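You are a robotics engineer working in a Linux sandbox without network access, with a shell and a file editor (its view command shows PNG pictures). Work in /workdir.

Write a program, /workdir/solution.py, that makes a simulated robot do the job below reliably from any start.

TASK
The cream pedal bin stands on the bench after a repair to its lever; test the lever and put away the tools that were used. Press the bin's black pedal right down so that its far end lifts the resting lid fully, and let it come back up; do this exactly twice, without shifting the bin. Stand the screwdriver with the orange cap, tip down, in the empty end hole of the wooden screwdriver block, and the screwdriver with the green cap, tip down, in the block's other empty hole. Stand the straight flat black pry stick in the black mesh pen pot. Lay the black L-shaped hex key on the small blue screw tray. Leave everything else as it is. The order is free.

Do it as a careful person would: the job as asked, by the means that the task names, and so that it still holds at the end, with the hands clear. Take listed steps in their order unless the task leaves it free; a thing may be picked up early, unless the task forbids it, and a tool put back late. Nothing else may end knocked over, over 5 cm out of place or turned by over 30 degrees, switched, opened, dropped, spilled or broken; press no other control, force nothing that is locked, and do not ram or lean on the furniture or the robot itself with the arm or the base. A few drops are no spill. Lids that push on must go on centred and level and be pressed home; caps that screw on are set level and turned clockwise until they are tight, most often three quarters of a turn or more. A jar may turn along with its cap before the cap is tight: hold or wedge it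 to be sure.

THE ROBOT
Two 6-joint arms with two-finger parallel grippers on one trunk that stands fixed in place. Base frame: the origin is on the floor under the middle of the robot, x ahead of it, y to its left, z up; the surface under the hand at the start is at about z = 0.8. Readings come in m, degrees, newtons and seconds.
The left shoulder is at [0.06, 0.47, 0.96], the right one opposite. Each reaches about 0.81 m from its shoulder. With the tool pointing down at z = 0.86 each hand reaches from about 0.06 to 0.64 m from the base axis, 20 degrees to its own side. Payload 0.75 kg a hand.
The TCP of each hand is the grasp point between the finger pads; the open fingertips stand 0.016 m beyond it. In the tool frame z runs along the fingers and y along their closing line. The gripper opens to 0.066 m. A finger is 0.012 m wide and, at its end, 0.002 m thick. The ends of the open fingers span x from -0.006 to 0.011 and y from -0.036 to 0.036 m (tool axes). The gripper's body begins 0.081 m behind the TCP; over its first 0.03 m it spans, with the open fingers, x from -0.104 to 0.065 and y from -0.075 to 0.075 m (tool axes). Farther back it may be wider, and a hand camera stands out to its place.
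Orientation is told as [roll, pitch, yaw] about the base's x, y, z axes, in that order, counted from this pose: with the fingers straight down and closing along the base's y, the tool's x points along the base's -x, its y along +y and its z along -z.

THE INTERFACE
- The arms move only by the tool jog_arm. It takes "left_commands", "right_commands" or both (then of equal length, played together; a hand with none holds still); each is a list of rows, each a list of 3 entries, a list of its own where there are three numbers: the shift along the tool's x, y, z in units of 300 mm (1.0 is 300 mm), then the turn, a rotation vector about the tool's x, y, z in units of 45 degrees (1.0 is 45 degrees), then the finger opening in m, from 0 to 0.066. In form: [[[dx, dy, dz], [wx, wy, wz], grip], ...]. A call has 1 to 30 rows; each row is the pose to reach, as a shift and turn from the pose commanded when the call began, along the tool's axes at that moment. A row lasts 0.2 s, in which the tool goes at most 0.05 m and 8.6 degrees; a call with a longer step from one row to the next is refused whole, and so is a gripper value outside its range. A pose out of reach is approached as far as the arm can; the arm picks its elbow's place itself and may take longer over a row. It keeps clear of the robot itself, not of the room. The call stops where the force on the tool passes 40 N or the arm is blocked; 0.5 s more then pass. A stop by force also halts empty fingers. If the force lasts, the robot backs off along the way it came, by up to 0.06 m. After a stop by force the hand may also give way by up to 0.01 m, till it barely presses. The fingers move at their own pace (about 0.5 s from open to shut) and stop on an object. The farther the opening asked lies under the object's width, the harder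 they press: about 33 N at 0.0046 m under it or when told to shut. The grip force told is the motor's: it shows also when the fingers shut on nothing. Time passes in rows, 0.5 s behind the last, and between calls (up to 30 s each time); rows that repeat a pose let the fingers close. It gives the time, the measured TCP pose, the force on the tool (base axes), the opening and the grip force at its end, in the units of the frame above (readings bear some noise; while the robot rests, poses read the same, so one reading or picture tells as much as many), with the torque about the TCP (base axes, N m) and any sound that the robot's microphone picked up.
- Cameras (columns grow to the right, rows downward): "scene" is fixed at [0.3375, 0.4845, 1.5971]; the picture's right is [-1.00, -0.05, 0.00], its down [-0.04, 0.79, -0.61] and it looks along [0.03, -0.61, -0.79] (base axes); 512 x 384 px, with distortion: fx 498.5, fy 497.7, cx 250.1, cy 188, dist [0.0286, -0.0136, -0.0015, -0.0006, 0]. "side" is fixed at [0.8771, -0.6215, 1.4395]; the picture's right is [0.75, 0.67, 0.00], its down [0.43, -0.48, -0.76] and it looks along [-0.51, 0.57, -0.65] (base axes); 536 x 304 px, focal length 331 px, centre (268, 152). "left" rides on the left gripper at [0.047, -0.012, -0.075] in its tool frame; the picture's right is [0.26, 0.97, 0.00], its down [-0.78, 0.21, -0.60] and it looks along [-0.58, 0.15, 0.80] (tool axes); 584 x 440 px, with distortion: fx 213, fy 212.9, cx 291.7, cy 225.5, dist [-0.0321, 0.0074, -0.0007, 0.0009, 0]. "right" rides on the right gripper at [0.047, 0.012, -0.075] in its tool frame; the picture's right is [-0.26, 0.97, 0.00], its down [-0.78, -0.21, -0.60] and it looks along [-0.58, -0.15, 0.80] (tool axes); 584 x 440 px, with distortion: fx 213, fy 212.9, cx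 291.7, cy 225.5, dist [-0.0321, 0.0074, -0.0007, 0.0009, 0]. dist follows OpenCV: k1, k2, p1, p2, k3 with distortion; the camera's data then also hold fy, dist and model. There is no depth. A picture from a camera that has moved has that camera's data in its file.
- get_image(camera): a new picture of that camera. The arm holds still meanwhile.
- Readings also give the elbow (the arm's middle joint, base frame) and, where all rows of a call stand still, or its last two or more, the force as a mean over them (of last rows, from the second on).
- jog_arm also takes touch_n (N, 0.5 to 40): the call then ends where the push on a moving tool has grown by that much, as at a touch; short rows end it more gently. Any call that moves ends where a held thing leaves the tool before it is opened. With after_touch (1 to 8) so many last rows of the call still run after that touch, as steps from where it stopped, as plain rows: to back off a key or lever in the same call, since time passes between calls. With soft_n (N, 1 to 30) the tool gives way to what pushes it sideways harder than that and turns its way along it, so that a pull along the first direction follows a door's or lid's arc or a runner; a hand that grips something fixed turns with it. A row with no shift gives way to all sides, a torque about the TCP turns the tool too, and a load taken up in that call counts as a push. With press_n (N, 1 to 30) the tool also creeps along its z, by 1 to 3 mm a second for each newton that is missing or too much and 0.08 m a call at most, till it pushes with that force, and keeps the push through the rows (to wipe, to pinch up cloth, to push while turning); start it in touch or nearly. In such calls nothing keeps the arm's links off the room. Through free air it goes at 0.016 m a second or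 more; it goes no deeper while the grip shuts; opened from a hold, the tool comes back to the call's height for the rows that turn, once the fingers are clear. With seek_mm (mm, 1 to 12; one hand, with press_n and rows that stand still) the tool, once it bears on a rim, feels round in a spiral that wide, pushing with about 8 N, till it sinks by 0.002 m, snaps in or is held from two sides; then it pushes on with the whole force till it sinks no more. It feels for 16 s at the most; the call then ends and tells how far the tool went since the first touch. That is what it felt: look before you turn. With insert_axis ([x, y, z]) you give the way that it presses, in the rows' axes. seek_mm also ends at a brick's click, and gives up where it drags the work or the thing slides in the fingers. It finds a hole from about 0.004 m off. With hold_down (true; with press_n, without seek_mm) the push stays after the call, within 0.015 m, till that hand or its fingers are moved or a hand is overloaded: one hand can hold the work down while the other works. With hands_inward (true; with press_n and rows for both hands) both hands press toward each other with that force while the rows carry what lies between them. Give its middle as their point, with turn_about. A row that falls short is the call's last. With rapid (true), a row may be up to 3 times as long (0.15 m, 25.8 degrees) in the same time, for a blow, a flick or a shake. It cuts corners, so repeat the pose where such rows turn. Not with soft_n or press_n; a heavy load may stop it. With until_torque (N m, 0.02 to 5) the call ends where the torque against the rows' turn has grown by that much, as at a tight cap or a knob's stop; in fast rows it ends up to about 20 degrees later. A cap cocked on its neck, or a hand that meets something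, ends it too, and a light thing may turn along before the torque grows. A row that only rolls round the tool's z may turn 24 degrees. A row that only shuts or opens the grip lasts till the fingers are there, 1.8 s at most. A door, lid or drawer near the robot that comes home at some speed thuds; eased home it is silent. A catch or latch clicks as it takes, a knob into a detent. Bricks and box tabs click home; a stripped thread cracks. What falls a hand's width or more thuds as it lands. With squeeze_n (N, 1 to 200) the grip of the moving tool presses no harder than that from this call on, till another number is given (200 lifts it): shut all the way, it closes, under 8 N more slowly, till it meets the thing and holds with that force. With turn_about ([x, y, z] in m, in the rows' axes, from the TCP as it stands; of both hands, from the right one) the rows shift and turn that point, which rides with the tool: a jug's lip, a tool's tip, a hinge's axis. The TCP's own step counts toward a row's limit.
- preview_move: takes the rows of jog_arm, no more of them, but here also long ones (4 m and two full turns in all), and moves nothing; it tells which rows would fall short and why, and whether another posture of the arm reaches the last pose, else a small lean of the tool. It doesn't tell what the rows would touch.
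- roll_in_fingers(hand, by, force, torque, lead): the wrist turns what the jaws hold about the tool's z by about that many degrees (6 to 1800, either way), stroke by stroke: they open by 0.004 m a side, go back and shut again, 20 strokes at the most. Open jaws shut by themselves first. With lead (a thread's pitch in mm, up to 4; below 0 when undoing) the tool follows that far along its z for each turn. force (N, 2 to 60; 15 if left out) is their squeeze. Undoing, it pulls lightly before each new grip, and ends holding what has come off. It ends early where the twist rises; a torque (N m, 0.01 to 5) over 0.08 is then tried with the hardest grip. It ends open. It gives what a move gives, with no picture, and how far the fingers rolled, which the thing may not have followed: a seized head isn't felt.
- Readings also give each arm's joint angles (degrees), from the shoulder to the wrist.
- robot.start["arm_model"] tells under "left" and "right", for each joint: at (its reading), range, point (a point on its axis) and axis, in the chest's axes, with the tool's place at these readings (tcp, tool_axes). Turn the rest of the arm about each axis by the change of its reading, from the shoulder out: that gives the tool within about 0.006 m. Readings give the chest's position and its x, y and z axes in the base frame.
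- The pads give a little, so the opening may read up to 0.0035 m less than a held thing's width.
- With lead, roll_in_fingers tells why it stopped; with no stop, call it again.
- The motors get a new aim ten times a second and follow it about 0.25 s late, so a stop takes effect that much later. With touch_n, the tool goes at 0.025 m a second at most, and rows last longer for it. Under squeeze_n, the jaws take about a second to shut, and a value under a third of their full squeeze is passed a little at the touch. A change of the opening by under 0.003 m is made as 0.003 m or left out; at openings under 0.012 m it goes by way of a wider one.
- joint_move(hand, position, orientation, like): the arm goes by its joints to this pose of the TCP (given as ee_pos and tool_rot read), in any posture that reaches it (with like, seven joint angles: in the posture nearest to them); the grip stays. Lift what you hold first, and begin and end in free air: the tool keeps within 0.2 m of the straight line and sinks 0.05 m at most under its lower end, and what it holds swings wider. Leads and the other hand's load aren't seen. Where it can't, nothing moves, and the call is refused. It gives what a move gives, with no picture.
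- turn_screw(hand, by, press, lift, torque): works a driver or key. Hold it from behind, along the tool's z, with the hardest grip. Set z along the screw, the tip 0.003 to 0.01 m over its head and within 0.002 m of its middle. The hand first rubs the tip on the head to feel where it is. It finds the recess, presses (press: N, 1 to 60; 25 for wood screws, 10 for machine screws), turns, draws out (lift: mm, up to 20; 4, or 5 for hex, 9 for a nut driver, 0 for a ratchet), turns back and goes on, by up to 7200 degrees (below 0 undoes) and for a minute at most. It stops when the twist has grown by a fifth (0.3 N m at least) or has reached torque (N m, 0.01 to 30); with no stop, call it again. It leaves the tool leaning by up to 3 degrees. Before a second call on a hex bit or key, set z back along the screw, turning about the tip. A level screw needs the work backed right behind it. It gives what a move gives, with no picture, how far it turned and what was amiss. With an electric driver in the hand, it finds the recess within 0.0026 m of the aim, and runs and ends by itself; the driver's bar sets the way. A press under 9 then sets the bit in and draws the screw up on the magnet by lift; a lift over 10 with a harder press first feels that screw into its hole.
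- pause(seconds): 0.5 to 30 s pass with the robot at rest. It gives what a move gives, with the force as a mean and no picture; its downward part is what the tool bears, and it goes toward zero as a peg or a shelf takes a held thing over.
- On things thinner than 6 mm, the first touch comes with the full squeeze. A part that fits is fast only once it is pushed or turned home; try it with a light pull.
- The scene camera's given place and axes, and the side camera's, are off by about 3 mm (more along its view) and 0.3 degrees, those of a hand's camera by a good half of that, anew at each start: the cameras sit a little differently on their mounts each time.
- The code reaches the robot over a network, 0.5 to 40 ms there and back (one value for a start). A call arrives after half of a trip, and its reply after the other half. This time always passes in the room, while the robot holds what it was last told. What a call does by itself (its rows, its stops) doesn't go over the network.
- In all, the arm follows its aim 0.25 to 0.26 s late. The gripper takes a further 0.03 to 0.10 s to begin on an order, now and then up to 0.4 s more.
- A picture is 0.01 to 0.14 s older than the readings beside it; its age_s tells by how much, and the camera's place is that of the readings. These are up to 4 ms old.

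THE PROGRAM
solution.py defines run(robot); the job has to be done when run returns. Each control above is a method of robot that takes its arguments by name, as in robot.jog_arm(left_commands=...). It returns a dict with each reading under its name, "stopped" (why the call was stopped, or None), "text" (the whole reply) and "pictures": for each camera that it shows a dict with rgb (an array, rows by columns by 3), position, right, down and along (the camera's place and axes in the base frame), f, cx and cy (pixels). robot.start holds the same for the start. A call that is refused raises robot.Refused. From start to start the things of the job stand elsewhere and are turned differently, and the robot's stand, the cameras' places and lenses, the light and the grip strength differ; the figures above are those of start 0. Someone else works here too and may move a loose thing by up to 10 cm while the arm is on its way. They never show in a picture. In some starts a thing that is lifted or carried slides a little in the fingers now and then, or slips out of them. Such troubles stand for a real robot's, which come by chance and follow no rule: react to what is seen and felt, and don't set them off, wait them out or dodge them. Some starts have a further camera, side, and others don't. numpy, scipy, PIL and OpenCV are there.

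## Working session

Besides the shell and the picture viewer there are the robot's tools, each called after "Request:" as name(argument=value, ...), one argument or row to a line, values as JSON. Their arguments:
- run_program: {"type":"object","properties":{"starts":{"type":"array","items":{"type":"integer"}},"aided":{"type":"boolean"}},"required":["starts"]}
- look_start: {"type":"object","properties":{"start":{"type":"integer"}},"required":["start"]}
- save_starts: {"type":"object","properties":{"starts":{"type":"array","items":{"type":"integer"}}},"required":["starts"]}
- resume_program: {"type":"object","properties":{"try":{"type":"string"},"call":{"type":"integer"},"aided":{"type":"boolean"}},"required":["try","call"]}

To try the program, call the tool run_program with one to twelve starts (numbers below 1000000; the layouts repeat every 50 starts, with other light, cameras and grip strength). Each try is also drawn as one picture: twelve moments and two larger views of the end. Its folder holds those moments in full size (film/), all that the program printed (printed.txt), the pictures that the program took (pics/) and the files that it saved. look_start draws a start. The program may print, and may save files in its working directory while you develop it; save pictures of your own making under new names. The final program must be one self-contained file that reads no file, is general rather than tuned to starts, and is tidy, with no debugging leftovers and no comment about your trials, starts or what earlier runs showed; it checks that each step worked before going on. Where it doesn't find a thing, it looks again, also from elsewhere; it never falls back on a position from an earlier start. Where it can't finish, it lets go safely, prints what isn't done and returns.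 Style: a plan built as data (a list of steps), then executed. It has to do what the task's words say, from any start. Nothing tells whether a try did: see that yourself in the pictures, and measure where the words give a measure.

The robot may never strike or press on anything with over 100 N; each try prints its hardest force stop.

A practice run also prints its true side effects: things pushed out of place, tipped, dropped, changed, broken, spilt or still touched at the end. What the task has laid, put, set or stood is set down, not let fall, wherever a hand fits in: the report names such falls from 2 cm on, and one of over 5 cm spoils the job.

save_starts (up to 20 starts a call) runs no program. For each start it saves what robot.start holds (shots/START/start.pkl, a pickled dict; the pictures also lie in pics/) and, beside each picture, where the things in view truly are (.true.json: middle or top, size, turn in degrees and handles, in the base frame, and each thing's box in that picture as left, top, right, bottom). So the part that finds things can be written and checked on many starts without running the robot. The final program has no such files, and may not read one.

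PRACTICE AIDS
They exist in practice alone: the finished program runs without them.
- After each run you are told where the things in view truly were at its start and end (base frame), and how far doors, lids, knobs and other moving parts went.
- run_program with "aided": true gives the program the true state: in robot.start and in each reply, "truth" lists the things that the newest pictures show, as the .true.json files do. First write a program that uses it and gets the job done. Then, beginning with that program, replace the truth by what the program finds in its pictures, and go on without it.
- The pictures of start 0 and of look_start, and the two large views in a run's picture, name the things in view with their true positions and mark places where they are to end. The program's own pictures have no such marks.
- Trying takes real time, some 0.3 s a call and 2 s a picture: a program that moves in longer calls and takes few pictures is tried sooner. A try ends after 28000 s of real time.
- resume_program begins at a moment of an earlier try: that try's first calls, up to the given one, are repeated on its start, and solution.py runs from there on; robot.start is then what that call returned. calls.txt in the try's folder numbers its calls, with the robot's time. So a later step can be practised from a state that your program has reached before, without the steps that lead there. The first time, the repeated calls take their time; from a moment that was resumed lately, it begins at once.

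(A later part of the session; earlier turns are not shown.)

View /workdir/dev/s0.png

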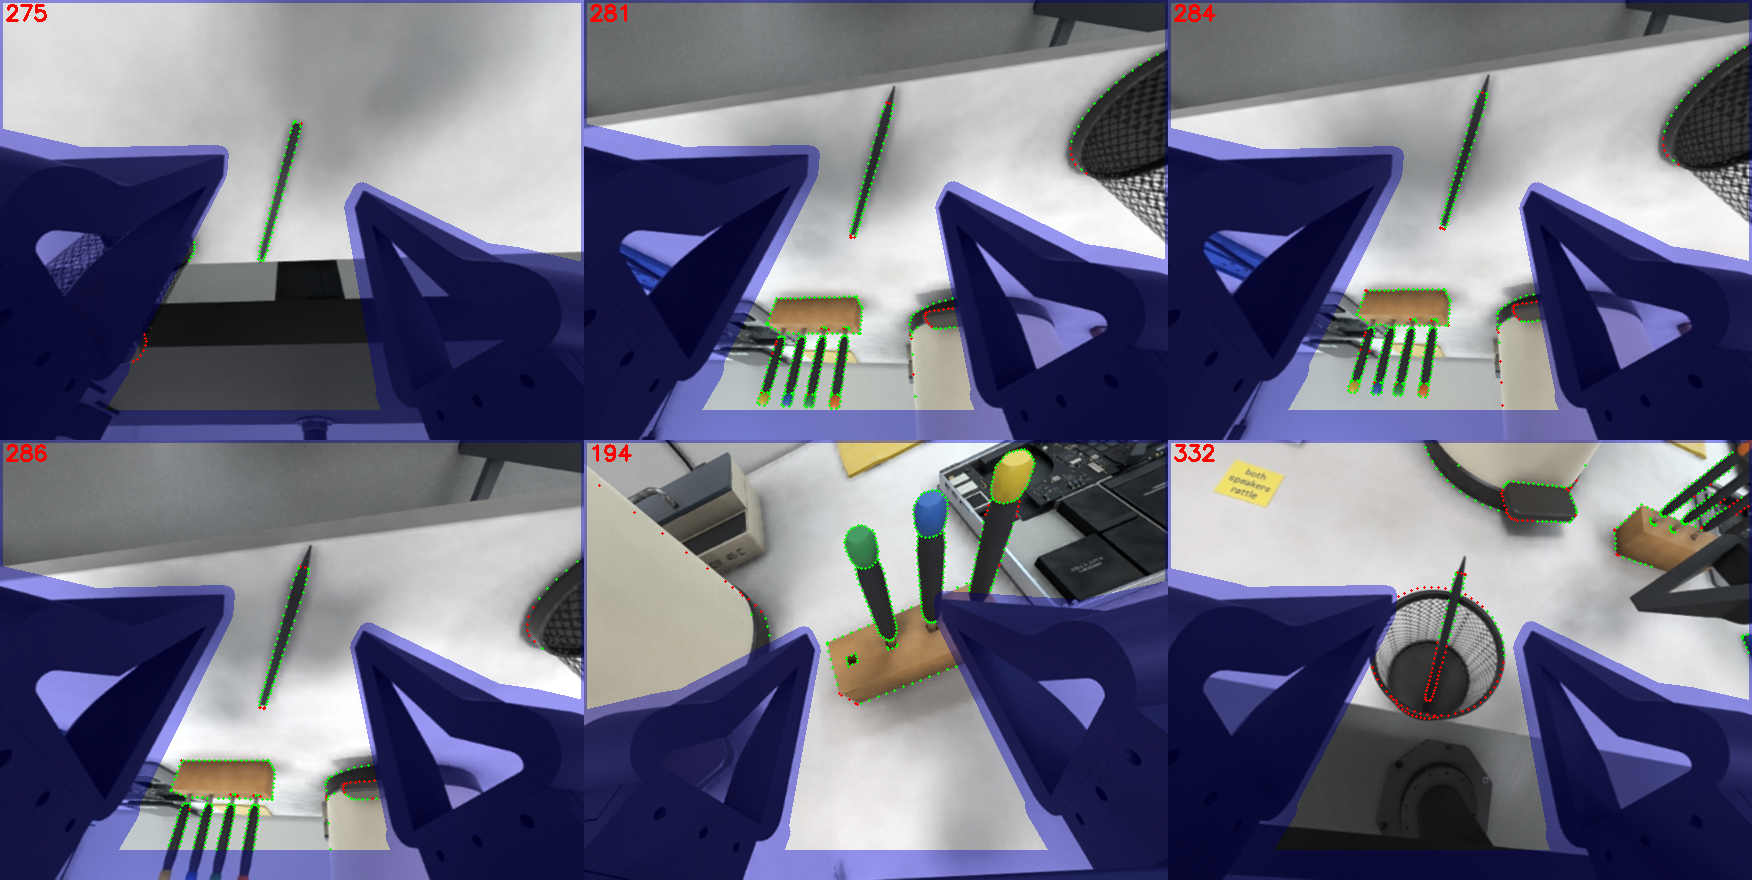

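```bash
cd /workdir/dev; cat build.sh; cat rec_tail.py; wc -l src/*; cat src/a_geometry.py src/b_shapes.py
```

```text
#!/bin/bash
# dev build: sol.py (module) and ../solution.py (recorder wrapper)
cd /workdir/dev/src; cat a_*.py b_*.py c_*.py d_*.py e_*.py f_*.py > /workdir/dev/sol.py
cat /workdir/dev/sol.py /workdir/dev/rec_tail.py > /workdir/solution.py


class Recorder:
    on_view = None

    def __init__(self, robot):
        self.robot, self.start, self.Refused = robot, robot.start, robot.Refused
        self.log, self.words, self.pics = [("start", {}, robot.start)], [], 0

    def __getattr__(self, name):
        def call(**kw):
            o = getattr(self.robot, name)(**kw)
            self.log.append((name, kw, o))
            if o.get("stopped"):
                print("   STOP", o["text"][:600])
            return o
        return call

    def attach(self, job):
        w = job.world
        self.job = job

        def log(view, thing, vis, found):
            n = thing.name[:4]
            if vis is None:
                self.words.append(f'?{n}{"+" if found else "-"}{thing.likeness:.2f}')
            elif vis >= 0.12:
                d = getattr(w, "debug", [0] * 6)
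                self.words.append(f'{n} {vis:.1f}/{d[5]:.1f}/{d[3]:.0f}{"" if found else "!!"}')
        w.debug_log = log
        see = w.see

        def seeing(view, *a, **k):
            self.words.clear()
            r = see(view, *a, **k)
            print(f"   [{len(self.log) - 1}] {view.camera.name}", " ".join(self.words))
            if self.on_view:
                self.on_view(w, view, len(self.log) - 1)
            return r
        w.see = seeing


real_run = run


def run(robot):
    import pickle
    np.set_printoptions(suppress=True, linewidth=200)
    rec = Recorder(robot)
    open("code.py", "w").write(open("solution.py").read())
    try:
        real_run(rec)
    finally:
        pickle.dump(rec.log, open("log.pkl", "wb"))
  146 src/a_geometry.py
  170 src/b_shapes.py
  450 src/c_world.py
  270 src/d_motion.py
  129 src/e_job.py
  313 src/f_steps.py
 1478 total
"""Test the lever of a pedal bin and put away the tools that were used.

The job is the list PLAN at the end of this file.  Every picture is matched against the
outlines of the things on the bench; one Kalman filter keeps their poses together with the
errors of the joint readings and of the camera mounts.  Moves are planned against that
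estimate and closed on the joint readings.  Lengths are in metres, angles in radians.
"""
import itertools
from dataclasses import dataclass, field

import cv2
import numpy as np
from scipy.sparse.csgraph import dijkstra
from scipy.spatial.transform import Rotation

DEG = np.pi / 180
X, Y, Z = np.eye(3)
SIDES = ("left", "right")
BENCH = 0.8                                  # height of the bench top
WORK_AREA = ((0.15, -0.65), (0.80, 0.65))    # corners of the part of it that is searched


class Trouble(Exception):
    """A step did not work as planned."""


# ---------------------------------------------------------------- poses (4 x 4 matrices)

def unit(v):
    return v / np.maximum(np.linalg.norm(v, axis=-1, keepdims=True), 1e-12)


def shift(*offset):
    pose = np.eye(4)
    pose[:3, 3] = np.hstack(offset)
    return pose


def turn(vector):
    pose = np.eye(4)
    pose[:3, :3] = cv2.Rodrigues(np.asarray(vector, float))[0]
    return pose


def aimed(place, along, x_hint):
    """The pose at a place whose z lies along a direction and whose x is nearest to a hint."""
    pose = shift(place)
    z = unit(np.asarray(along, float))
    y = unit(np.cross(z, x_hint))
    pose[:3, :3] = np.column_stack([np.cross(y, z), y, z])
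    return pose


def inverse(pose):
    return np.linalg.inv(pose)


def carry(pose, points):
    return np.asarray(points) @ pose[:3, :3].T + pose[:3, 3]


def rotation_vector(pose):
    return Rotation.from_matrix(pose[:3, :3]).as_rotvec()


def heading(azimuth, elevation=0.0):
    return np.array([np.cos(azimuth) * np.cos(elevation),
                     np.sin(azimuth) * np.cos(elevation), np.sin(elevation)])


def line(start, end, count):
    return np.linspace(np.array(start, float), np.array(end, float), count)


def circle(radius, height, count=8):
    return np.array([radius * heading(2 * np.pi * k / count) + height * Z for k in range(count)])


# ---------------------------------------------------------------- the robot's build

SHOULDER = {"left": np.array([0.06, 0.47, 0.96]), "right": np.array([0.06, -0.47, 0.96])}
UPPER_ARM, UPPER_ARM_KINK = np.hypot(0.3, 0.05955), np.arctan2(0.05955, 0.3)
FOREARM, HAND = 0.3, 0.1997
JOINT_LOW = np.array([-120, -95, 25, -160, 15, -162]) * DEG     # the wrist always stays bent
JOINT_HIGH = np.array([120, 62, 165, 160, 118, 162]) * DEG
OPEN = 0.066
FINGERTIP = np.array([0.004, 0.0, 0.0155])                      # in the tool frame
# Convex pieces of one finger: x, distance outside the opening, z in the tool frame.
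FINGER = (np.array([[0.009, 0, 0.016], [-0.001, 0, 0.016], [0.009, 0.002, 0.016],
                    [-0.001, 0.002, 0.016], [0.022, 0.005, -0.042], [0.022, 0.023, -0.042],
                    [-0.027, 0.006, -0.054], [-0.027, 0.024, -0.054]]),
          np.array([[x, y, z] for y in (0.005, 0.025) for x, z in
                    ((0.024, -0.040), (0.029, -0.047), (0.027, -0.056), (0.019, -0.085),
                     (-0.02, -0.09), (-0.027, -0.054))]))
# Balls (x, y, z, radius) that cover one finger, and the rest of the hand.
FINGER_BALLS = np.array(
    [[x, 0.001 + 0.17 * back, 0.0135 - back, 0.0025 + 0.16 * back]
     for back in (0, 0.005, 0.012, 0.021, 0.032, 0.046, 0.062, 0.08)
     for x in np.linspace(0.001 - 0.3 * min(back, 0.06), 0.007 + 0.2 * min(back, 0.06), 3)])
HAND_BALLS = np.array(
    [[x, y, -0.096, 0.021] for x in (-0.012, 0.01) for y in np.linspace(-0.06, 0.06, 6)]
    + [[0.05, 0.0, -0.079, 0.024], [-0.05, 0, -0.125, 0.022], [-0.08, 0, -0.12, 0.034],
       [0, 0, -0.125, 0.036], [0, 0, -0.16, 0.036], [0, 0, -0.2, 0.038]])


def chain(side, q):
    """The tool's pose for joint angles q, and a point on each joint's axis, and the axes."""
    waist = turn(Z * q[0])
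    forearm = waist @ turn(Y * (q[1] + q[2]))
    rolled = forearm @ turn(Z * q[3])
    tool = rolled @ turn(Y * q[4]) @ turn(Z * q[5])
    elbow = SHOULDER[side] + UPPER_ARM * heading(q[0], np.pi / 2 - q[1] - UPPER_ARM_KINK)
    wrist = elbow + FOREARM * forearm[:3, 2]
    tool[:3, 3] = wrist + HAND * tool[:3, 2]
    points = np.array([SHOULDER[side], SHOULDER[side], elbow, wrist, wrist, wrist])
    axes = np.array([Z, waist[:3, 1], waist[:3, 1], forearm[:3, 2], rolled[:3, 1], tool[:3, 2]])
    return tool, points, axes


def joints_for(side, tool):
    """The joint angles for a tool pose, with the elbow up; they may lie beyond the limits."""
    wrist = carry(tool, -HAND * Z) - SHOULDER[side]
    far = np.linalg.norm(wrist)
    waist, lean = np.arctan2(wrist[1], wrist[0]), np.arccos(wrist[2] / far)
    upper, lower = (np.arccos(np.clip((a * a + far * far - b * b) / (2 * a * far), -1, 1))
                    for a, b in ((UPPER_ARM, FOREARM), (FOREARM, UPPER_ARM)))
    rest = inverse(turn(Z * waist) @ turn(Y * (lean + lower))) @ tool
    return np.array([waist, lean - upper - UPPER_ARM_KINK, upper + lower + UPPER_ARM_KINK,
                     np.arctan2(rest[1, 2], rest[0, 2]), np.arccos(np.clip(rest[2, 2], -1, 1)),
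                     np.arctan2(rest[2, 1], -rest[2, 0])])


def joint_room(q):
    """How far the joints are from their nearest limit; below zero beyond it."""
    return min((q - JOINT_LOW).min(), (JOINT_HIGH - q).min())


def arm_balls(side, q, opening):
    """Balls that cover an arm in a posture: first the fingers, then the hand, then the links."""
    tool, points, _ = chain(side, q)
    finger = FINGER_BALLS + [0, opening / 2, 0, 0]
    hand = np.vstack([finger, finger * [1, -1, 1, 1], HAND_BALLS])
    hand[:, :3] = carry(tool, hand[:, :3])
    links = np.vstack([line(points[3], points[2], 8)[1:], line(points[2], points[1], 6)[1:-1]])
    return np.vstack([hand, np.column_stack([links, np.full(len(links), 0.048)])])


# ---------------------------------------------------------------- what the things look like

# Measures of red, green and blue that are about 1 on a thing and about 0 on the white bench.
TINTS = {
    "black": lambda r, g, b: 1.35 - 1.5 * np.maximum(np.maximum(r, g), b),
    "pale": lambda r, g, b: r + g - 1.1,
    "hole": lambda r, g, b: 2.2 - 2.5 * r - g,
    "blue": lambda r, g, b: 3 * (b - r),
    "wood": lambda r, g, b: 2.6 * (r - b),
    "cream": lambda r, g, b: 6 * r + 3 * g - 9 * b,
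    "yellow": lambda r, g, b: r + g - 2 * b,
    "green": lambda r, g, b: 4 * (g - np.maximum(r, b)),
    "orange": lambda r, g, b: 2.5 * (r - g),
}


class Part:
    """A convex prism with rounded corners; each level is a height and an inset of the walls."""

    def __init__(self, tint, length, width, levels, rounding=None, at=np.eye(4), solid=True):
        self.tint, self.at, self.solid = tint, at, solid
        self.rounding = width / 2 if rounding is None else rounding
        self.core = np.array([length, width]) / 2 - self.rounding
        levels = [level if isinstance(level, tuple) else (level, 0.0) for level in levels]
        self.bottom, self.top = levels[0][0], levels[-1][0]
        rays = circle(1, 0, 48 if self.rounding > 0.02 else 16) @ turn(Z * 0.01)[:3, :3]
        corners = np.sign(rays) * [*self.core, 0]
        self.corners = carry(at, np.vstack([corners + rays * (self.rounding - inset) + height * Z
                                            for height, inset in levels]))

    def balls(self):
        """Balls that cover a slim part."""
        count = int((self.top - self.bottom) / 0.01) + 2
        radius = self.rounding + self.core.max()
        axis = line((self.bottom + radius) * Z, (self.top - radius) * Z, count)
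        return np.column_stack([carry(self.at, axis), np.full(count, radius)])

    def distance(self, points):
        """Signed distance from points that are given in the prism's own frame."""
        beyond = np.maximum(np.abs(points[..., :2]) - self.core, 0)
        across = np.hypot(beyond[..., 0], beyond[..., 1]) - self.rounding
        along = np.maximum(self.bottom - points[..., 2], points[..., 2] - self.top)
        inside = np.minimum(np.maximum(across, along), 0)
        return np.hypot(np.maximum(across, 0), np.maximum(along, 0)) + inside


@dataclass
class Shape:
    """A thing's parts, and how it is searched for.

    Each probe names a tint, points that show it and points beside them that don't.  The first
    probe holds however the thing is turned.
    """
    parts: list
    probes: list
    rests: tuple = (shift(0, 0, BENCH),)     # the ways it lies on the bench
    detail: float = 0.004                    # the coarsest pixel in which it can be told
    turns: int = 72                          # headings tried in a search
    likeness: float = 0.72                   # the least score of its probes that counts
    slack: float = 0.0004                    # how far its true outline may be from the parts'


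def spot(tint, radius, height=0.0):
    return tint, height * Z, circle(radius, height)


def stripe(tint, start, end, count, beside):
    points = line(start, end, count)
    return tint, np.vstack([points, points]), np.vstack([points + beside, points - beside])


def ends(tint, inside, outside):
    return tint, np.array(inside, float), np.array(outside, float)


ALONG_X = turn(Y * np.pi / 2)                # lays a prism's axis along x
DRIVER_TIP = np.array([0.128, 0, 0])         # from the middle of the cap
STICK_END = np.array([0.071, 0, 0])
HOLES = [np.array([x, 0, 0.042]) for x in (-0.054, -0.018, 0.018, 0.054)]   # the empty end first
HOLE_DEPTH = 0.037
POT_RADIUS, POT_HEIGHT, POT_FLOOR = 0.04, 0.098, 0.004
TRAY_FLOOR = 0.003
PEDAL_TOP, PEDAL_TRAVEL = 0.044, 0.026
BIN_AXIS = shift(0.149, 0, 0)                # from the middle of the pedal


def driver_shape(cap):
    cap_levels = [(-0.007, 0.0024), -0.004, 0.003, (0.0064, 0.0012)]
    handle_levels = [(0.0064, 0.0014), 0.016, 0.070, (0.0785, 0.0024), (0.0795, 0.0036)]
    return Shape(
        [Part(cap, 0.014, 0.014, cap_levels, at=ALONG_X),
         Part("black", 0.014, 0.014, handle_levels, at=ALONG_X),
         Part(None, 0.006, 0.006, [0.0795, DRIVER_TIP[0]], at=ALONG_X)],
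        [spot(cap, 0.017), stripe("black", 0.06 * X, 0.07 * X, 2, 0.014 * Y),
         stripe("black", 0.02 * X, 0.05 * X, 4, 0.014 * Y), ends("black", [0.07 * X], [0.1 * X])],
        rests=(shift(0, 0, BENCH + 0.007),), detail=0.003)


SHAPES = {
    "screw tray": Shape(
        [Part("blue", 0.1404, 0.1004, [0, 0.009], 0.006)],
        [spot("blue", 0.105, 0.005),
         ends("blue", [(x, y * 0.04, 0.005) for x in (-0.055, 0, 0.055) for y in (-1, 1)],
              [(x, y * 0.061, 0.005) for x in (-0.055, 0, 0.055) for y in (-1, 1)]),
         ends("blue", [(x * 0.058, y, 0.005) for y in (-0.035, 0, 0.035) for x in (-1, 1)],
              [(x * 0.083, y, 0.005) for y in (-0.035, 0, 0.035) for x in (-1, 1)])],
        detail=0.007, turns=36),
    "block": Shape(
        [Part("wood", 0.1444, 0.0524, [0, 0.042], 0.002)]
        + [Part("hole", 0.0088, 0.0088, [0.0002], 0.0002, shift(hole), False) for hole in HOLES[:2]],
        [spot("wood", 0.12, 0.03),
         ends("wood", [(x, y * 0.018, 0.042) for x in (-0.06, -0.03, 0, 0.06) for y in (-1, 1)],
              [(x, y * 0.075, 0.021) for x in (-0.06, -0.03, 0, 0.06) for y in (-1, 1)]),
         stripe("hole", HOLES[0], HOLES[1], 2, 0.013 * Y),
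         ends("black", [hole + z * Z for hole in HOLES[2:] for z in (0.03, 0.05, 0.07)],
              [(-0.036, 0, 0.042)])],
        detail=0.003, slack=0.0006),
    "blue driver": driver_shape("blue"),
    "yellow driver": driver_shape("yellow"),
    "orange driver": driver_shape("orange"),
    "green driver": driver_shape("green"),
    "pen pot": Shape(
        [Part("black", 0.0804, 0.0804, [0, 0.007], solid=False),
         Part("black", 0.081, 0.081, [0.0915, POT_HEIGHT], solid=False),
         Part(None, 0.08, 0.08, [0, POT_HEIGHT])],
        [spot("black", 0.075),
         ends("black", circle(0.028, 0.003, 12), circle(0.052, 0.003, 12)),
         ends("black", circle(0.039, 0.095, 16), circle(0.052, 0.095, 16))],
        turns=1, likeness=0.6, slack=0.001),
    "bin": Shape(
        [Part("black", 0.048, 0.094, [0.034, 0.042, (PEDAL_TOP, 0.001)], 0.011),
         Part("black", 0.246, 0.246, [0, 0.025], at=BIN_AXIS),
         Part("pale", 0.244, 0.244, [0.026, 0.337], at=BIN_AXIS),
         Part(None, 0.25, 0.25, [0.337, 0.38], at=BIN_AXIS),
         Part(None, 0.03, 0.075, [0.345, 0.36], 0.002, shift(0.024, 0, 0))],
        [spot("black", 0.07, PEDAL_TOP),
         ends("cream", carry(BIN_AXIS, [0.12 * heading(a) + z * Z for a in (2.7, np.pi, 3.6)
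                                        for z in (0.09, 0.14)]), [PEDAL_TOP * Z]),
         ends("black", [(x, y, PEDAL_TOP) for x in (-0.016, 0.016) for y in (-0.036, 0, 0.036)],
              [(0.024, 0, 0.1)]),
         ends("black", [(-0.012, y, 0.04) for y in (-0.036, 0.036, -0.03, 0.03)],
              [(-0.025, -0.062, 0.04), (-0.025, 0.062, 0.04), (-0.045, -0.03, 0.04),
               (-0.045, 0.03, 0.04)])],
        detail=0.005, slack=0.0015),
    "pry stick": Shape(
        [Part("black", 0.0042, 0.0068, [(-0.069, 0.001), -0.06, 0.06, (0.069, 0.001)], 0.0012,
              ALONG_X)],
        [spot("black", 0.012), stripe("black", -0.06 * X, -0.045 * X, 3, 0.008 * Y),
         stripe("black", 0.045 * X, 0.06 * X, 3, 0.008 * Y),
         stripe("black", -0.035 * X, 0.035 * X, 7, 0.008 * Y),
         ends("black", [-0.058 * X, 0.058 * X], [-0.079 * X, 0.079 * X])],
        rests=(shift(0, 0, BENCH + 0.002),), detail=0.0027, turns=120, slack=0.0012),
    "hex key": Shape(
        [Part("black", 0.0058, 0.0058, [-0.0475, 0.04], at=ALONG_X),
         Part("black", 0.0058, 0.0058, [0.005, 0.0332], at=aimed(0.0447 * X, Y, X))],
        [spot("black", 0.011), stripe("black", -0.04 * X, -0.03 * X, 2, 0.008 * Y),
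         stripe("black", -0.02 * X, 0.03 * X, 5, 0.008 * Y),
         stripe("black", (0.0447, 0.012, 0), (0.0447, 0.027, 0), 3, 0.008 * X),
         ends("black", [-0.04 * X, 0.036 * X], [-0.058 * X, 0.056 * X])],
        rests=(shift(0, 0, BENCH + 0.0025), shift(0, 0, BENCH + 0.0025) @ turn(X * np.pi)),
        detail=0.0027, turns=90),
}
STANDING = {"blue driver": 2, "yellow driver": 3}       # the holes that are taken


def stood_in(hole):
    """The pose, in the block's frame, of a screwdriver that stands in a hole."""
    return shift(HOLES[hole] - HOLE_DEPTH * Z) @ ALONG_X @ shift(-DRIVER_TIP)
```

```bash
cd /workdir/dev; cat src/c_world.py
```

```text
# ---------------------------------------------------------------- the estimate of the world

EDGE_BIAS = 0.3      # pixels by which blur moves an edge into the darker thing


def spread(tilt, spin, across, up):
    """Standard deviations of a pose's turn and shift, with z as the upright."""
    return np.array([tilt * DEG, tilt * DEG, spin * DEG, across, across, up])


STOOD = spread(1, 0.1, 0.002, 0.0005)     # how a screwdriver stands in its hole


class Belief:
    """Mean and covariance of all the small corrections that the pictures tell."""

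    def __init__(self):
        self.mean, self.cov = np.zeros(0), np.zeros((0, 0))

    def add(self, deviations):
        count = len(deviations)
        columns = np.arange(count) + len(self.mean)
        self.mean, self.cov = np.pad(self.mean, (0, count)), np.pad(self.cov, (0, count))
        self.fade(columns, 0.0, deviations)
        return columns

    def fade(self, columns, kept, deviations):
        """Keep only a share of what is known about some corrections."""
        self.mean[columns] *= kept
        self.cov[columns] *= kept
        self.cov[:, columns] *= kept
        self.cov[columns, columns] += (1 - kept ** 2) * np.square(deviations)


class Body:
    """A thing or a camera: its pose is estimated in a parent's frame or in the base frame."""

    def __init__(self, belief, name, shape=None):
        self.belief, self.name, self.shape = belief, name, shape
        self.columns = belief.add(np.zeros(6))
        self.parent = self.base = None
        self.likeness = 0.0      # how well its probes fitted where it was found
        self.mistakes = []       # places where a close look did not show it

    def put(self, base, deviations, parent=None):
        self.parent, self.base = parent, base
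        self.belief.fade(self.columns, 0.0, deviations)

    def disbelieve(self):
        self.likeness = 0.0
        self.mistakes.append(self.pose()[:3, 3])

    def loosen(self, deviations):
        """Allow for a move that the body may have made."""
        self.belief.cov[self.columns, self.columns] += np.square(deviations)

    def local_pose(self):
        correction = self.belief.mean[self.columns]
        pose = turn(correction[:3]) @ self.base
        pose[:3, 3] = self.base[:3, 3] + correction[3:]
        return pose

    def pose(self):
        return self.parent.pose() @ self.local_pose() if self.parent else self.local_pose()

    def twists(self):
        """The body's turn and shift (about the base's origin) for each correction."""
        twists = self.parent.twists() if self.parent else np.zeros((6, len(self.belief.mean)))
        axes = self.parent.pose()[:3, :3] if self.parent else np.eye(3)
        twists[:3, self.columns[:3]] = twists[3:, self.columns[3:]] = axes
        twists[3:, self.columns[:3]] = np.cross(self.pose()[:3, 3], axes.T).T
        return twists

    def distance(self, points, without=None):
        pose = self.pose()
        return np.min([part.distance(carry(inverse(pose @ part.at), points))
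                       for part in self.shape.parts if part.solid and part is not without]
                      + [np.ones(np.shape(points)[:-1])], axis=0)


class Hand:
    """An arm's readings and their errors: of its stand, and of its joints, lasting or not."""
    STAND = np.full(3, 0.007)
    LASTING = np.array([1.5, 1.5, 1.5, 2.5, 2.5, 2.5]) * DEG
    CHANGING = np.array([0.05, 0.08, 0.08, 0.15, 0.15, 0.15]) * DEG

    def __init__(self, belief, side):
        self.belief, self.side = belief, side
        self.stand, self.lasting, self.changing = map(
            belief.add, (self.STAND, self.LASTING, self.CHANGING))
        self.read = self.opening = None

    def note(self, reply):
        tool = shift(reply[self.side + "_ee_pos"])
        rolled = Rotation.from_euler("xyz", reply[self.side + "_tool_rot"], degrees=True)
        tool[:3, :3] = rolled.as_matrix() @ np.diag([-1, 1, -1])
        read = joints_for(self.side, tool)
        if self.read is not None:
            moved = np.abs(read - self.read).max()
            self.belief.fade(self.changing, np.exp(-moved / 0.8), self.CHANGING)
        self.read, self.opening = read, reply[self.side + "_gripper_width"]

    def error(self):
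        return self.belief.mean[self.lasting] + self.belief.mean[self.changing]

    def pose(self, read=None):
        """Where the tool truly is at given readings, or at the present ones."""
        joints = (self.read if read is None else read) + self.error()
        return shift(self.belief.mean[self.stand]) @ chain(self.side, joints)[0]

    def posture(self, tool):
        """The readings at which the tool truly has a pose."""
        return joints_for(self.side, shift(-self.belief.mean[self.stand]) @ tool) - self.error()

    def twists(self):
        _, points, axes = chain(self.side, self.read + self.error())
        twists = np.zeros((6, len(self.belief.mean)))
        twists[3:, self.stand] = np.eye(3)
        twists[:, self.lasting] = np.vstack([axes.T, np.cross(points, axes).T])
        twists[:, self.changing] = twists[:, self.lasting]
        return twists

    def balls(self, read=None, opening=None):
        joints = (self.read if read is None else read) + self.error()
        balls = arm_balls(self.side, joints, self.opening if opening is None else opening)
        return balls + [*self.belief.mean[self.stand], 0]


def ball_distance(points, balls):
    squares = (np.square(points).sum(-1)[..., None] + np.square(balls[:, :3]).sum(1)
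               - 2 * points @ balls[:, :3].T)
    return (np.sqrt(np.maximum(squares, 0)) - balls[:, 3]).min(-1)


def camera_pose(picture):
    return aimed(picture["position"], picture["along"], picture["right"])


class View:
    """A picture without lens distortion, scaled so that the bench is white."""

    def __init__(self, picture, camera):
        self.camera = camera
        self.focal = np.array([picture["f"], picture.get("fy", picture["f"])])
        self.centre = np.array([picture["cx"], picture["cy"]]) - 0.5
        rgb = picture["rgb"].astype(np.float32)
        light = rgb.mean(2)
        low, high = np.percentile(light, (80, 97))
        rgb /= np.median(rgb[(light >= low) & (light <= high)], 0)
        lens = np.column_stack([np.vstack([np.diag(self.focal), [0, 0]]), [*self.centre, 1]])
        maps = cv2.initUndistortRectifyMap(lens, np.array(picture.get("dist", [0] * 5), float),
                                           None, lens, light.shape[::-1], cv2.CV_32FC1)
        rgb = cv2.GaussianBlur(cv2.remap(rgb, *maps, cv2.INTER_CUBIC), (0, 0), 0.55)
        self.tints = {name: tint(*cv2.split(rgb)) for name, tint in TINTS.items()}
        free = cv2.remap(np.ones(light.shape, np.float32), *maps, cv2.INTER_NEAREST)
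        free = cv2.erode(free, np.ones((7, 7)), borderValue=0)
        if camera.parent:
            self.mask_fingers(free, camera.parent.opening)
        self.free = free

    def mask_fingers(self, free, opening):
        for piece, mirror in itertools.product(FINGER, (1, -1)):
            corners = carry(self.camera.parent.pose(), (piece + opening / 2 * Y) * [1, mirror, 1])
            hull = cv2.convexHull(self.project(corners)[0].astype(np.int32))
            cv2.fillConvexPoly(free, hull, 0)
            cv2.polylines(free, [hull], True, 0, 13)
        free[-30:] = 0

    def project(self, points, pose=None):
        """Pixels and depths of points, for the camera as it stands or at another pose."""
        seen = carry(inverse(self.camera.pose() if pose is None else pose), points)
        depth = np.maximum(seen[..., 2], 0.002)
        return seen[..., :2] / depth[..., None] * self.focal + self.centre, depth

    def slopes(self, points):
        """How the pixels of points move with a turn and shift of the points."""
        pixels, depth = self.project(points)
        axes = self.camera.pose()[:3, :3].T
        moves = (self.focal[:, None] * axes[:2] - (pixels - self.centre)[..., None] * axes[2])
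        moves /= depth[:, None, None]
        return np.concatenate([np.cross(points[:, None], moves), moves], -1)

    @staticmethod
    def lookup(image, pixels):
        flat = np.clip(pixels.reshape(-1, 2), -9, 9999).astype(np.float32)
        padded = np.pad(flat, ((0, 1024 - len(flat) % 1024), (0, 0))).reshape(-1, 1024, 2)
        values = cv2.remap(image, padded, None, cv2.INTER_LINEAR)
        return values.ravel()[:len(flat)].reshape(pixels.shape[:-1])

    def shows(self, pixels):
        return self.lookup(self.free, pixels) > 0.5

    def pixel_size(self, points):
        """About how much one pixel covers at these points."""
        return self.project(points)[1] / self.focal[0]

    def probe(self, probe, places, turns, rest):
        """How well a probe fits at places and turns on the bench, both as complex numbers."""
        tint, *sides = probe
        pixels = []
        for side in np.broadcast_arrays(*sides):
            side = carry(rest, side)
            flat = places[:, None] + turns[:, None] * (side[:, 0] + 1j * side[:, 1])
            points = np.stack(np.broadcast_arrays(flat.real, flat.imag, side[:, 2]), -1)
            pixels.append(self.project(points)[0])
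        inside, outside = (self.lookup(self.tints[tint], side) for side in pixels)
        undecided = ~self.shows(pixels[0]) | ~self.shows(pixels[1])
        if tint == "black":
            undecided |= np.minimum(inside, outside) > 0.6
        return np.where(undecided, 0.3, np.clip((inside - outside) / 0.6, 0, 1)).mean(1)

    def outline(self, corners):
        """Points on the outline of a convex solid, and their outward normals in the picture."""
        pixels, depth = self.project(corners)
        pixels, corners = pixels[depth > 0.01], corners[depth > 0.01]
        if len(corners) < 8:
            return np.zeros((0, 3)), np.zeros((0, 2))
        start = cv2.convexHull(pixels.astype(np.float32), returnPoints=False).ravel()
        end = np.roll(start, -1)
        edges = pixels[end] - pixels[start]
        lengths, along = np.linalg.norm(edges, axis=1), unit(edges)
        bends = np.arccos(np.clip((along * np.roll(along, 1, 0)).sum(1), -1, 1))
        shares = lengths / lengths.sum() + 0.02 * (bends + np.roll(bends, -1))
        count = int(np.clip(lengths.sum() / 4, 10, 60))
        places = np.interp((np.arange(count) + 0.5) / count * shares.sum(),
                           np.r_[0, np.cumsum(shares)], np.arange(len(start) + 1))
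        edge, part = places.astype(int), places[:, None] % 1
        points = corners[start[edge]] * (1 - part) + corners[end[edge]] * part
        return points, along[edge][:, ::-1] * [1, -1]


@dataclass
class Outline:
    """The points of a thing's outline that a view should show."""
    points: np.ndarray       # in the thing's frame
    normals: np.ndarray
    tints: np.ndarray
    shares: np.ndarray       # of their parts' outlines
    visible: float           # the share of the whole outline that they make up

    def values(self, view, pixels):
        """Each point's own tint at the pixels that are given for it."""
        values = np.zeros(pixels.shape[:-1])
        for tint in set(self.tints):
            values[self.tints == tint] = view.lookup(view.tints[tint], pixels[self.tints == tint])
        return values

    def edges(self, view, pixels, span):
        """How far out from each pixel the best edge lies, whether there is one, and whether
        none can show because the background has the same tint."""
        steps = np.arange(-span - 1.5, span + 1.6, 0.5)
        profile = self.values(view, pixels[:, None] + steps[:, None] * self.normals[:, None])
        drop, steps = profile[:, :-4] - profile[:, 4:], steps[2:-2]
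        before, at, after = drop[:, :-2], drop[:, 1:-1], drop[:, 2:]
        peaks = np.where((at >= before) & (at > after), at, 0)
        best = np.argmax(peaks * (1 - 0.5 * np.square(steps[1:-1] / span)), 1)
        before, at, after, peak = (a[np.arange(len(best)), best] for a in (before, at, after, peaks))
        fine = 0.25 * (before - after) / np.minimum(before - 2 * at + after, -1e-6)
        found = (peak > 0.15) & view.shows(pixels)
        merged = (profile[:, 2:-2].min(1) > 0.55) | ~view.shows(pixels)
        return steps[best + 1] + np.clip(fine, -0.5, 0.5) + EDGE_BIAS, found, merged & ~found


class World:
    """The hands, the cameras and the things, as far as the pictures have shown them."""

    def __init__(self):
        self.belief = Belief()
        self.hands = {side: Hand(self.belief, side) for side in SIDES}
        self.things = {name: Body(self.belief, name, shape) for name, shape in SHAPES.items()}
        self.cameras, self.first_views = {}, {}
        self.random = np.random.default_rng(0)

    def note(self, reply):
        for hand in self.hands.values():
            hand.note(reply)

    def known(self):
        return [thing for thing in self.things.values() if thing.base is not None]

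    def view(self, name, picture):
        hand, base = self.hands.get(name), camera_pose(picture)
        if hand:
            base = inverse(chain(name, hand.read)[0]) @ base
        if name not in self.cameras:
            self.cameras[name] = Body(self.belief, name)
            mount = spread(0.2, 0.2, 0.002, 0.002) if hand else spread(0.35, 0.35, 0.005, 0.005)
            self.cameras[name].put(base, mount, hand)
        self.cameras[name].base = base
        view = View(picture, self.cameras[name])
        self.first_views.setdefault(name, view)
        return view

    def doubt(self, body, point, other):
        """How unsure it is, seen from above, where a body's point lies relative to another body."""
        twists = body.twists() - other.twists()
        moves = (twists[3:] + np.cross(twists[:3].T, carry(body.pose(), point)).T)[:2]
        return np.sqrt(np.linalg.eigvalsh(moves @ self.belief.cov @ moves.T).max())

    def hidden(self, points, eye, thing, part, looker):
        """Which points on a part of a thing something hides from an eye on the looker's hand."""
        steps = np.minimum(np.r_[0:0.04:0.003, 0.04:0.16:0.007, 0.16:0.7:0.02],
                           np.linalg.norm(points - eye, axis=1)[:, None] - 0.02)
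        rays = points[:, None] + steps[..., None] * unit(eye - points)[:, None]
        blocked = thing.distance(rays, part) < (-0.0004 if part else -1)
        for other in self.known():
            if other is not thing and other is not thing.parent:
                blocked |= other.distance(rays) < 0.001 + 0.015 * steps
        for hand in self.hands.values():
            if hand is not looker:
                blocked |= ball_distance(rays, hand.balls()) < 0.002 + 0.015 * steps
        return blocked.any(1)

    def outline(self, view, thing):
        pose, eye, pieces, total = thing.pose(), view.camera.pose()[:3, 3], [], 0
        for part in thing.shape.parts:
            if part.tint:
                points, normals = view.outline(carry(pose, part.corners))
                count, keep = len(points), view.shows(view.project(points)[0])
                if keep.any():
                    keep[keep] = ~self.hidden(points[keep], eye, thing, part, view.camera.parent)
                total += max(count, 10)
                pieces.append((carry(inverse(pose), points[keep]), normals[keep],
                               np.full(keep.sum(), part.tint), np.full(keep.sum(), 1 / max(count, 1))))
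        columns = [np.concatenate(column) for column in zip(*pieces)]
        return Outline(*columns, len(columns[0]) / total)

    def lay_over(self, view, thing, outline):
        """Move the estimate, within its uncertainty, so that the outline lies on the picture."""
        points = carry(thing.pose(), outline.points)
        twists = thing.twists() - view.camera.twists()
        sizes, axes = np.linalg.eigh(twists @ self.belief.cov @ twists.T)
        sizes = np.sqrt(np.maximum(sizes, 1e-14))
        pixels, moves = view.project(points)[0], view.slopes(points) @ (axes * sizes)
        doubt = np.sqrt(np.square(moves).sum((1, 2)).mean())
        best, reach, count = np.zeros(6), 1.3, int(min(100 * doubt ** 2, 8000))
        normals = outline.normals[:, None]
        while reach * doubt > 1.5:
            tries = np.vstack([best, best + reach * self.random.normal(size=(count, 6))])
            moved = pixels[:, None] + (moves @ tries.T).transpose(0, 2, 1)
            contrast = (outline.values(view, moved - 1.3 * normals)
                        - outline.values(view, moved + (1.5 + 0.1 * reach * doubt) * normals))
            scores = (np.clip(contrast, -0.3, 0.6) * view.shows(moved)).mean(0)
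            best = tries[np.argmax(scores - 0.004 * np.square(tries).sum(1))]
            reach, count = reach / 3, min(count, 600)
        self.belief.mean += self.belief.cov @ twists.T @ axes @ (best / sizes)

    def match(self, view, thing, least_visible=0.12, overlaid=False):
        """Fit a thing to a view, and keep the fit if the edges agree and the thing can be there.

        Gives whether it was kept, and the share of the thing's outline that could be judged.
        """
        belief, prior = self.belief, self.belief.mean.copy()
        outline = self.outline(view, thing)
        visible = outline.visible
        if visible >= least_visible and not overlaid:
            self.lay_over(view, thing, outline)
        for span, anew in ((5, True), (4, False), (3, False), (2.5, True), (2, False), (2, False)):
            if anew and outline.visible >= least_visible:
                outline = self.outline(view, thing)
            if outline.visible < least_visible:
                belief.mean = prior
                return False, visible
            points = carry(thing.pose(), outline.points)
            offsets, found, merged = outline.edges(view, view.project(points)[0], span)
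            slopes = np.einsum("ni,nij->nj", outline.normals, view.slopes(points))
            twists = thing.twists() - view.camera.twists()
            noise = np.hypot(0.35, thing.shape.slack / view.pixel_size(points))
            weights = found * 8 * outline.shares / noise ** 2
            weights /= np.square(1 + np.square(offsets / (0.4 * span + noise)))
            sureness = slopes.T @ (weights[:, None] * slopes)
            doubt = twists @ belief.cov @ twists.T
            gain = np.linalg.inv(np.eye(6) + sureness @ doubt)
            pull = gain @ slopes.T @ (weights * (offsets + slopes @ twists @ (belief.mean - prior)))
            belief.mean = prior + belief.cov @ twists.T @ pull
        visible = outline.visible * np.mean(~merged)
        agreeing = np.sum(found & (np.abs(offsets) < 0.7 + noise)) / max(np.sum(~merged), 1)
        self.debug = (outline, offsets, found, pull @ doubt @ pull, view.pixel_size(points), agreeing)  # DEBUG
        if visible < least_visible or agreeing < 0.7 or pull @ doubt @ pull > 25:
            belief.mean = prior
            return False, visible
        belief.cov -= belief.cov @ twists.T @ gain @ sureness @ twists @ belief.cov
        belief.cov = (belief.cov + belief.cov.T) / 2
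        return True, visible

    def candidates(self, view, thing):
        """The few poses on the bench at which a thing's probes fit a view best, with scores."""
        shape = thing.shape
        step = 0.0025 if shape.detail <= 0.003 else 0.004
        grid = np.mgrid[tuple(slice(*ends, step) for ends in zip(*WORK_AREA))].reshape(2, -1).T
        points = np.column_stack([grid, np.full(len(grid), BENCH)])
        points = points[(view.pixel_size(points) < shape.detail)
                        & view.shows(view.project(points)[0])]
        places = points[:, 0] + 1j * points[:, 1]
        scores = view.probe(shape.probes[0], places, np.ones(len(places)), shape.rests[0])
        best = np.argsort(-scores)[:min(4000, np.sum(scores > 0.35))]
        for other in self.known():
            if other is not thing:
                best = best[other.distance(points[best] + 0.003 * Z) > 0.002]
        rated = []
        for rest in shape.rests:
            at = np.repeat(places[best], shape.turns)
            turns = np.tile(np.exp(2j * np.pi * np.arange(shape.turns) / shape.turns), len(best))
            total = np.zeros(len(at))
            for probe in shape.probes[1:]:
                scores = view.probe(probe, at, turns, rest)
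                total += scores / (len(shape.probes) - 1)
                at, turns, total = at[scores > 0.25], turns[scores > 0.25], total[scores > 0.25]
            for place in thing.mistakes:
                total -= 0.12 * (np.abs(at - complex(*place[:2])) < 0.015)
            rated += [(total[k], shift(at[k].real, at[k].imag, 0) @ turn(Z * np.angle(turns[k])) @ rest)
                      for k in np.argsort(-total)[:100] if total[k] > shape.likeness]
        chosen = []
        for score, pose in sorted(rated, key=lambda pair: -pair[0]):
            if all(np.abs((pose - other) * [1, 1, 1, 15]).max() > 0.3 for _, other in chosen):
                chosen.append((score, pose))
        return chosen[:3]

    def search(self, view, thing):
        """Look for a thing anywhere on the bench, where it fits better than it has so far."""
        before = self.belief.mean.copy(), self.belief.cov.copy(), thing.parent, thing.base
        for score, pose in self.candidates(view, thing):
            if score > thing.likeness:
                thing.put(pose, spread(0.2, 15, 0.05, 0.0003))
                if self.match(view, thing, 0.4, overlaid=True)[0]:
                    thing.likeness = score
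                    return True
        self.belief.mean, self.belief.cov, thing.parent, thing.base = before
        return False

    def see(self, view):
        """Use a view for all things; gives the names of those that it shows."""
        shown = set()
        for thing in self.known():
            found, visible = self.match(view, thing)
            self.debug_log(view, thing, visible, found)  # DEBUG
            if found:
                shown.add(thing.name)
            elif visible > 0.5 and view.pixel_size(thing.pose()[:3, 3]) < thing.shape.detail:
                thing.likeness = 0.0
        for name, thing in self.things.items():
            if name in STANDING and thing.base is None and "block" in shown:
                thing.put(stood_in(STANDING[name]), STOOD, self.things["block"])
            elif name not in STANDING and not thing.parent and thing.likeness < 0.85:
                if self.search(view, thing):
                    shown.add(name)
                self.debug_log(view, thing, None, name in shown)  # DEBUG
        return shown
```

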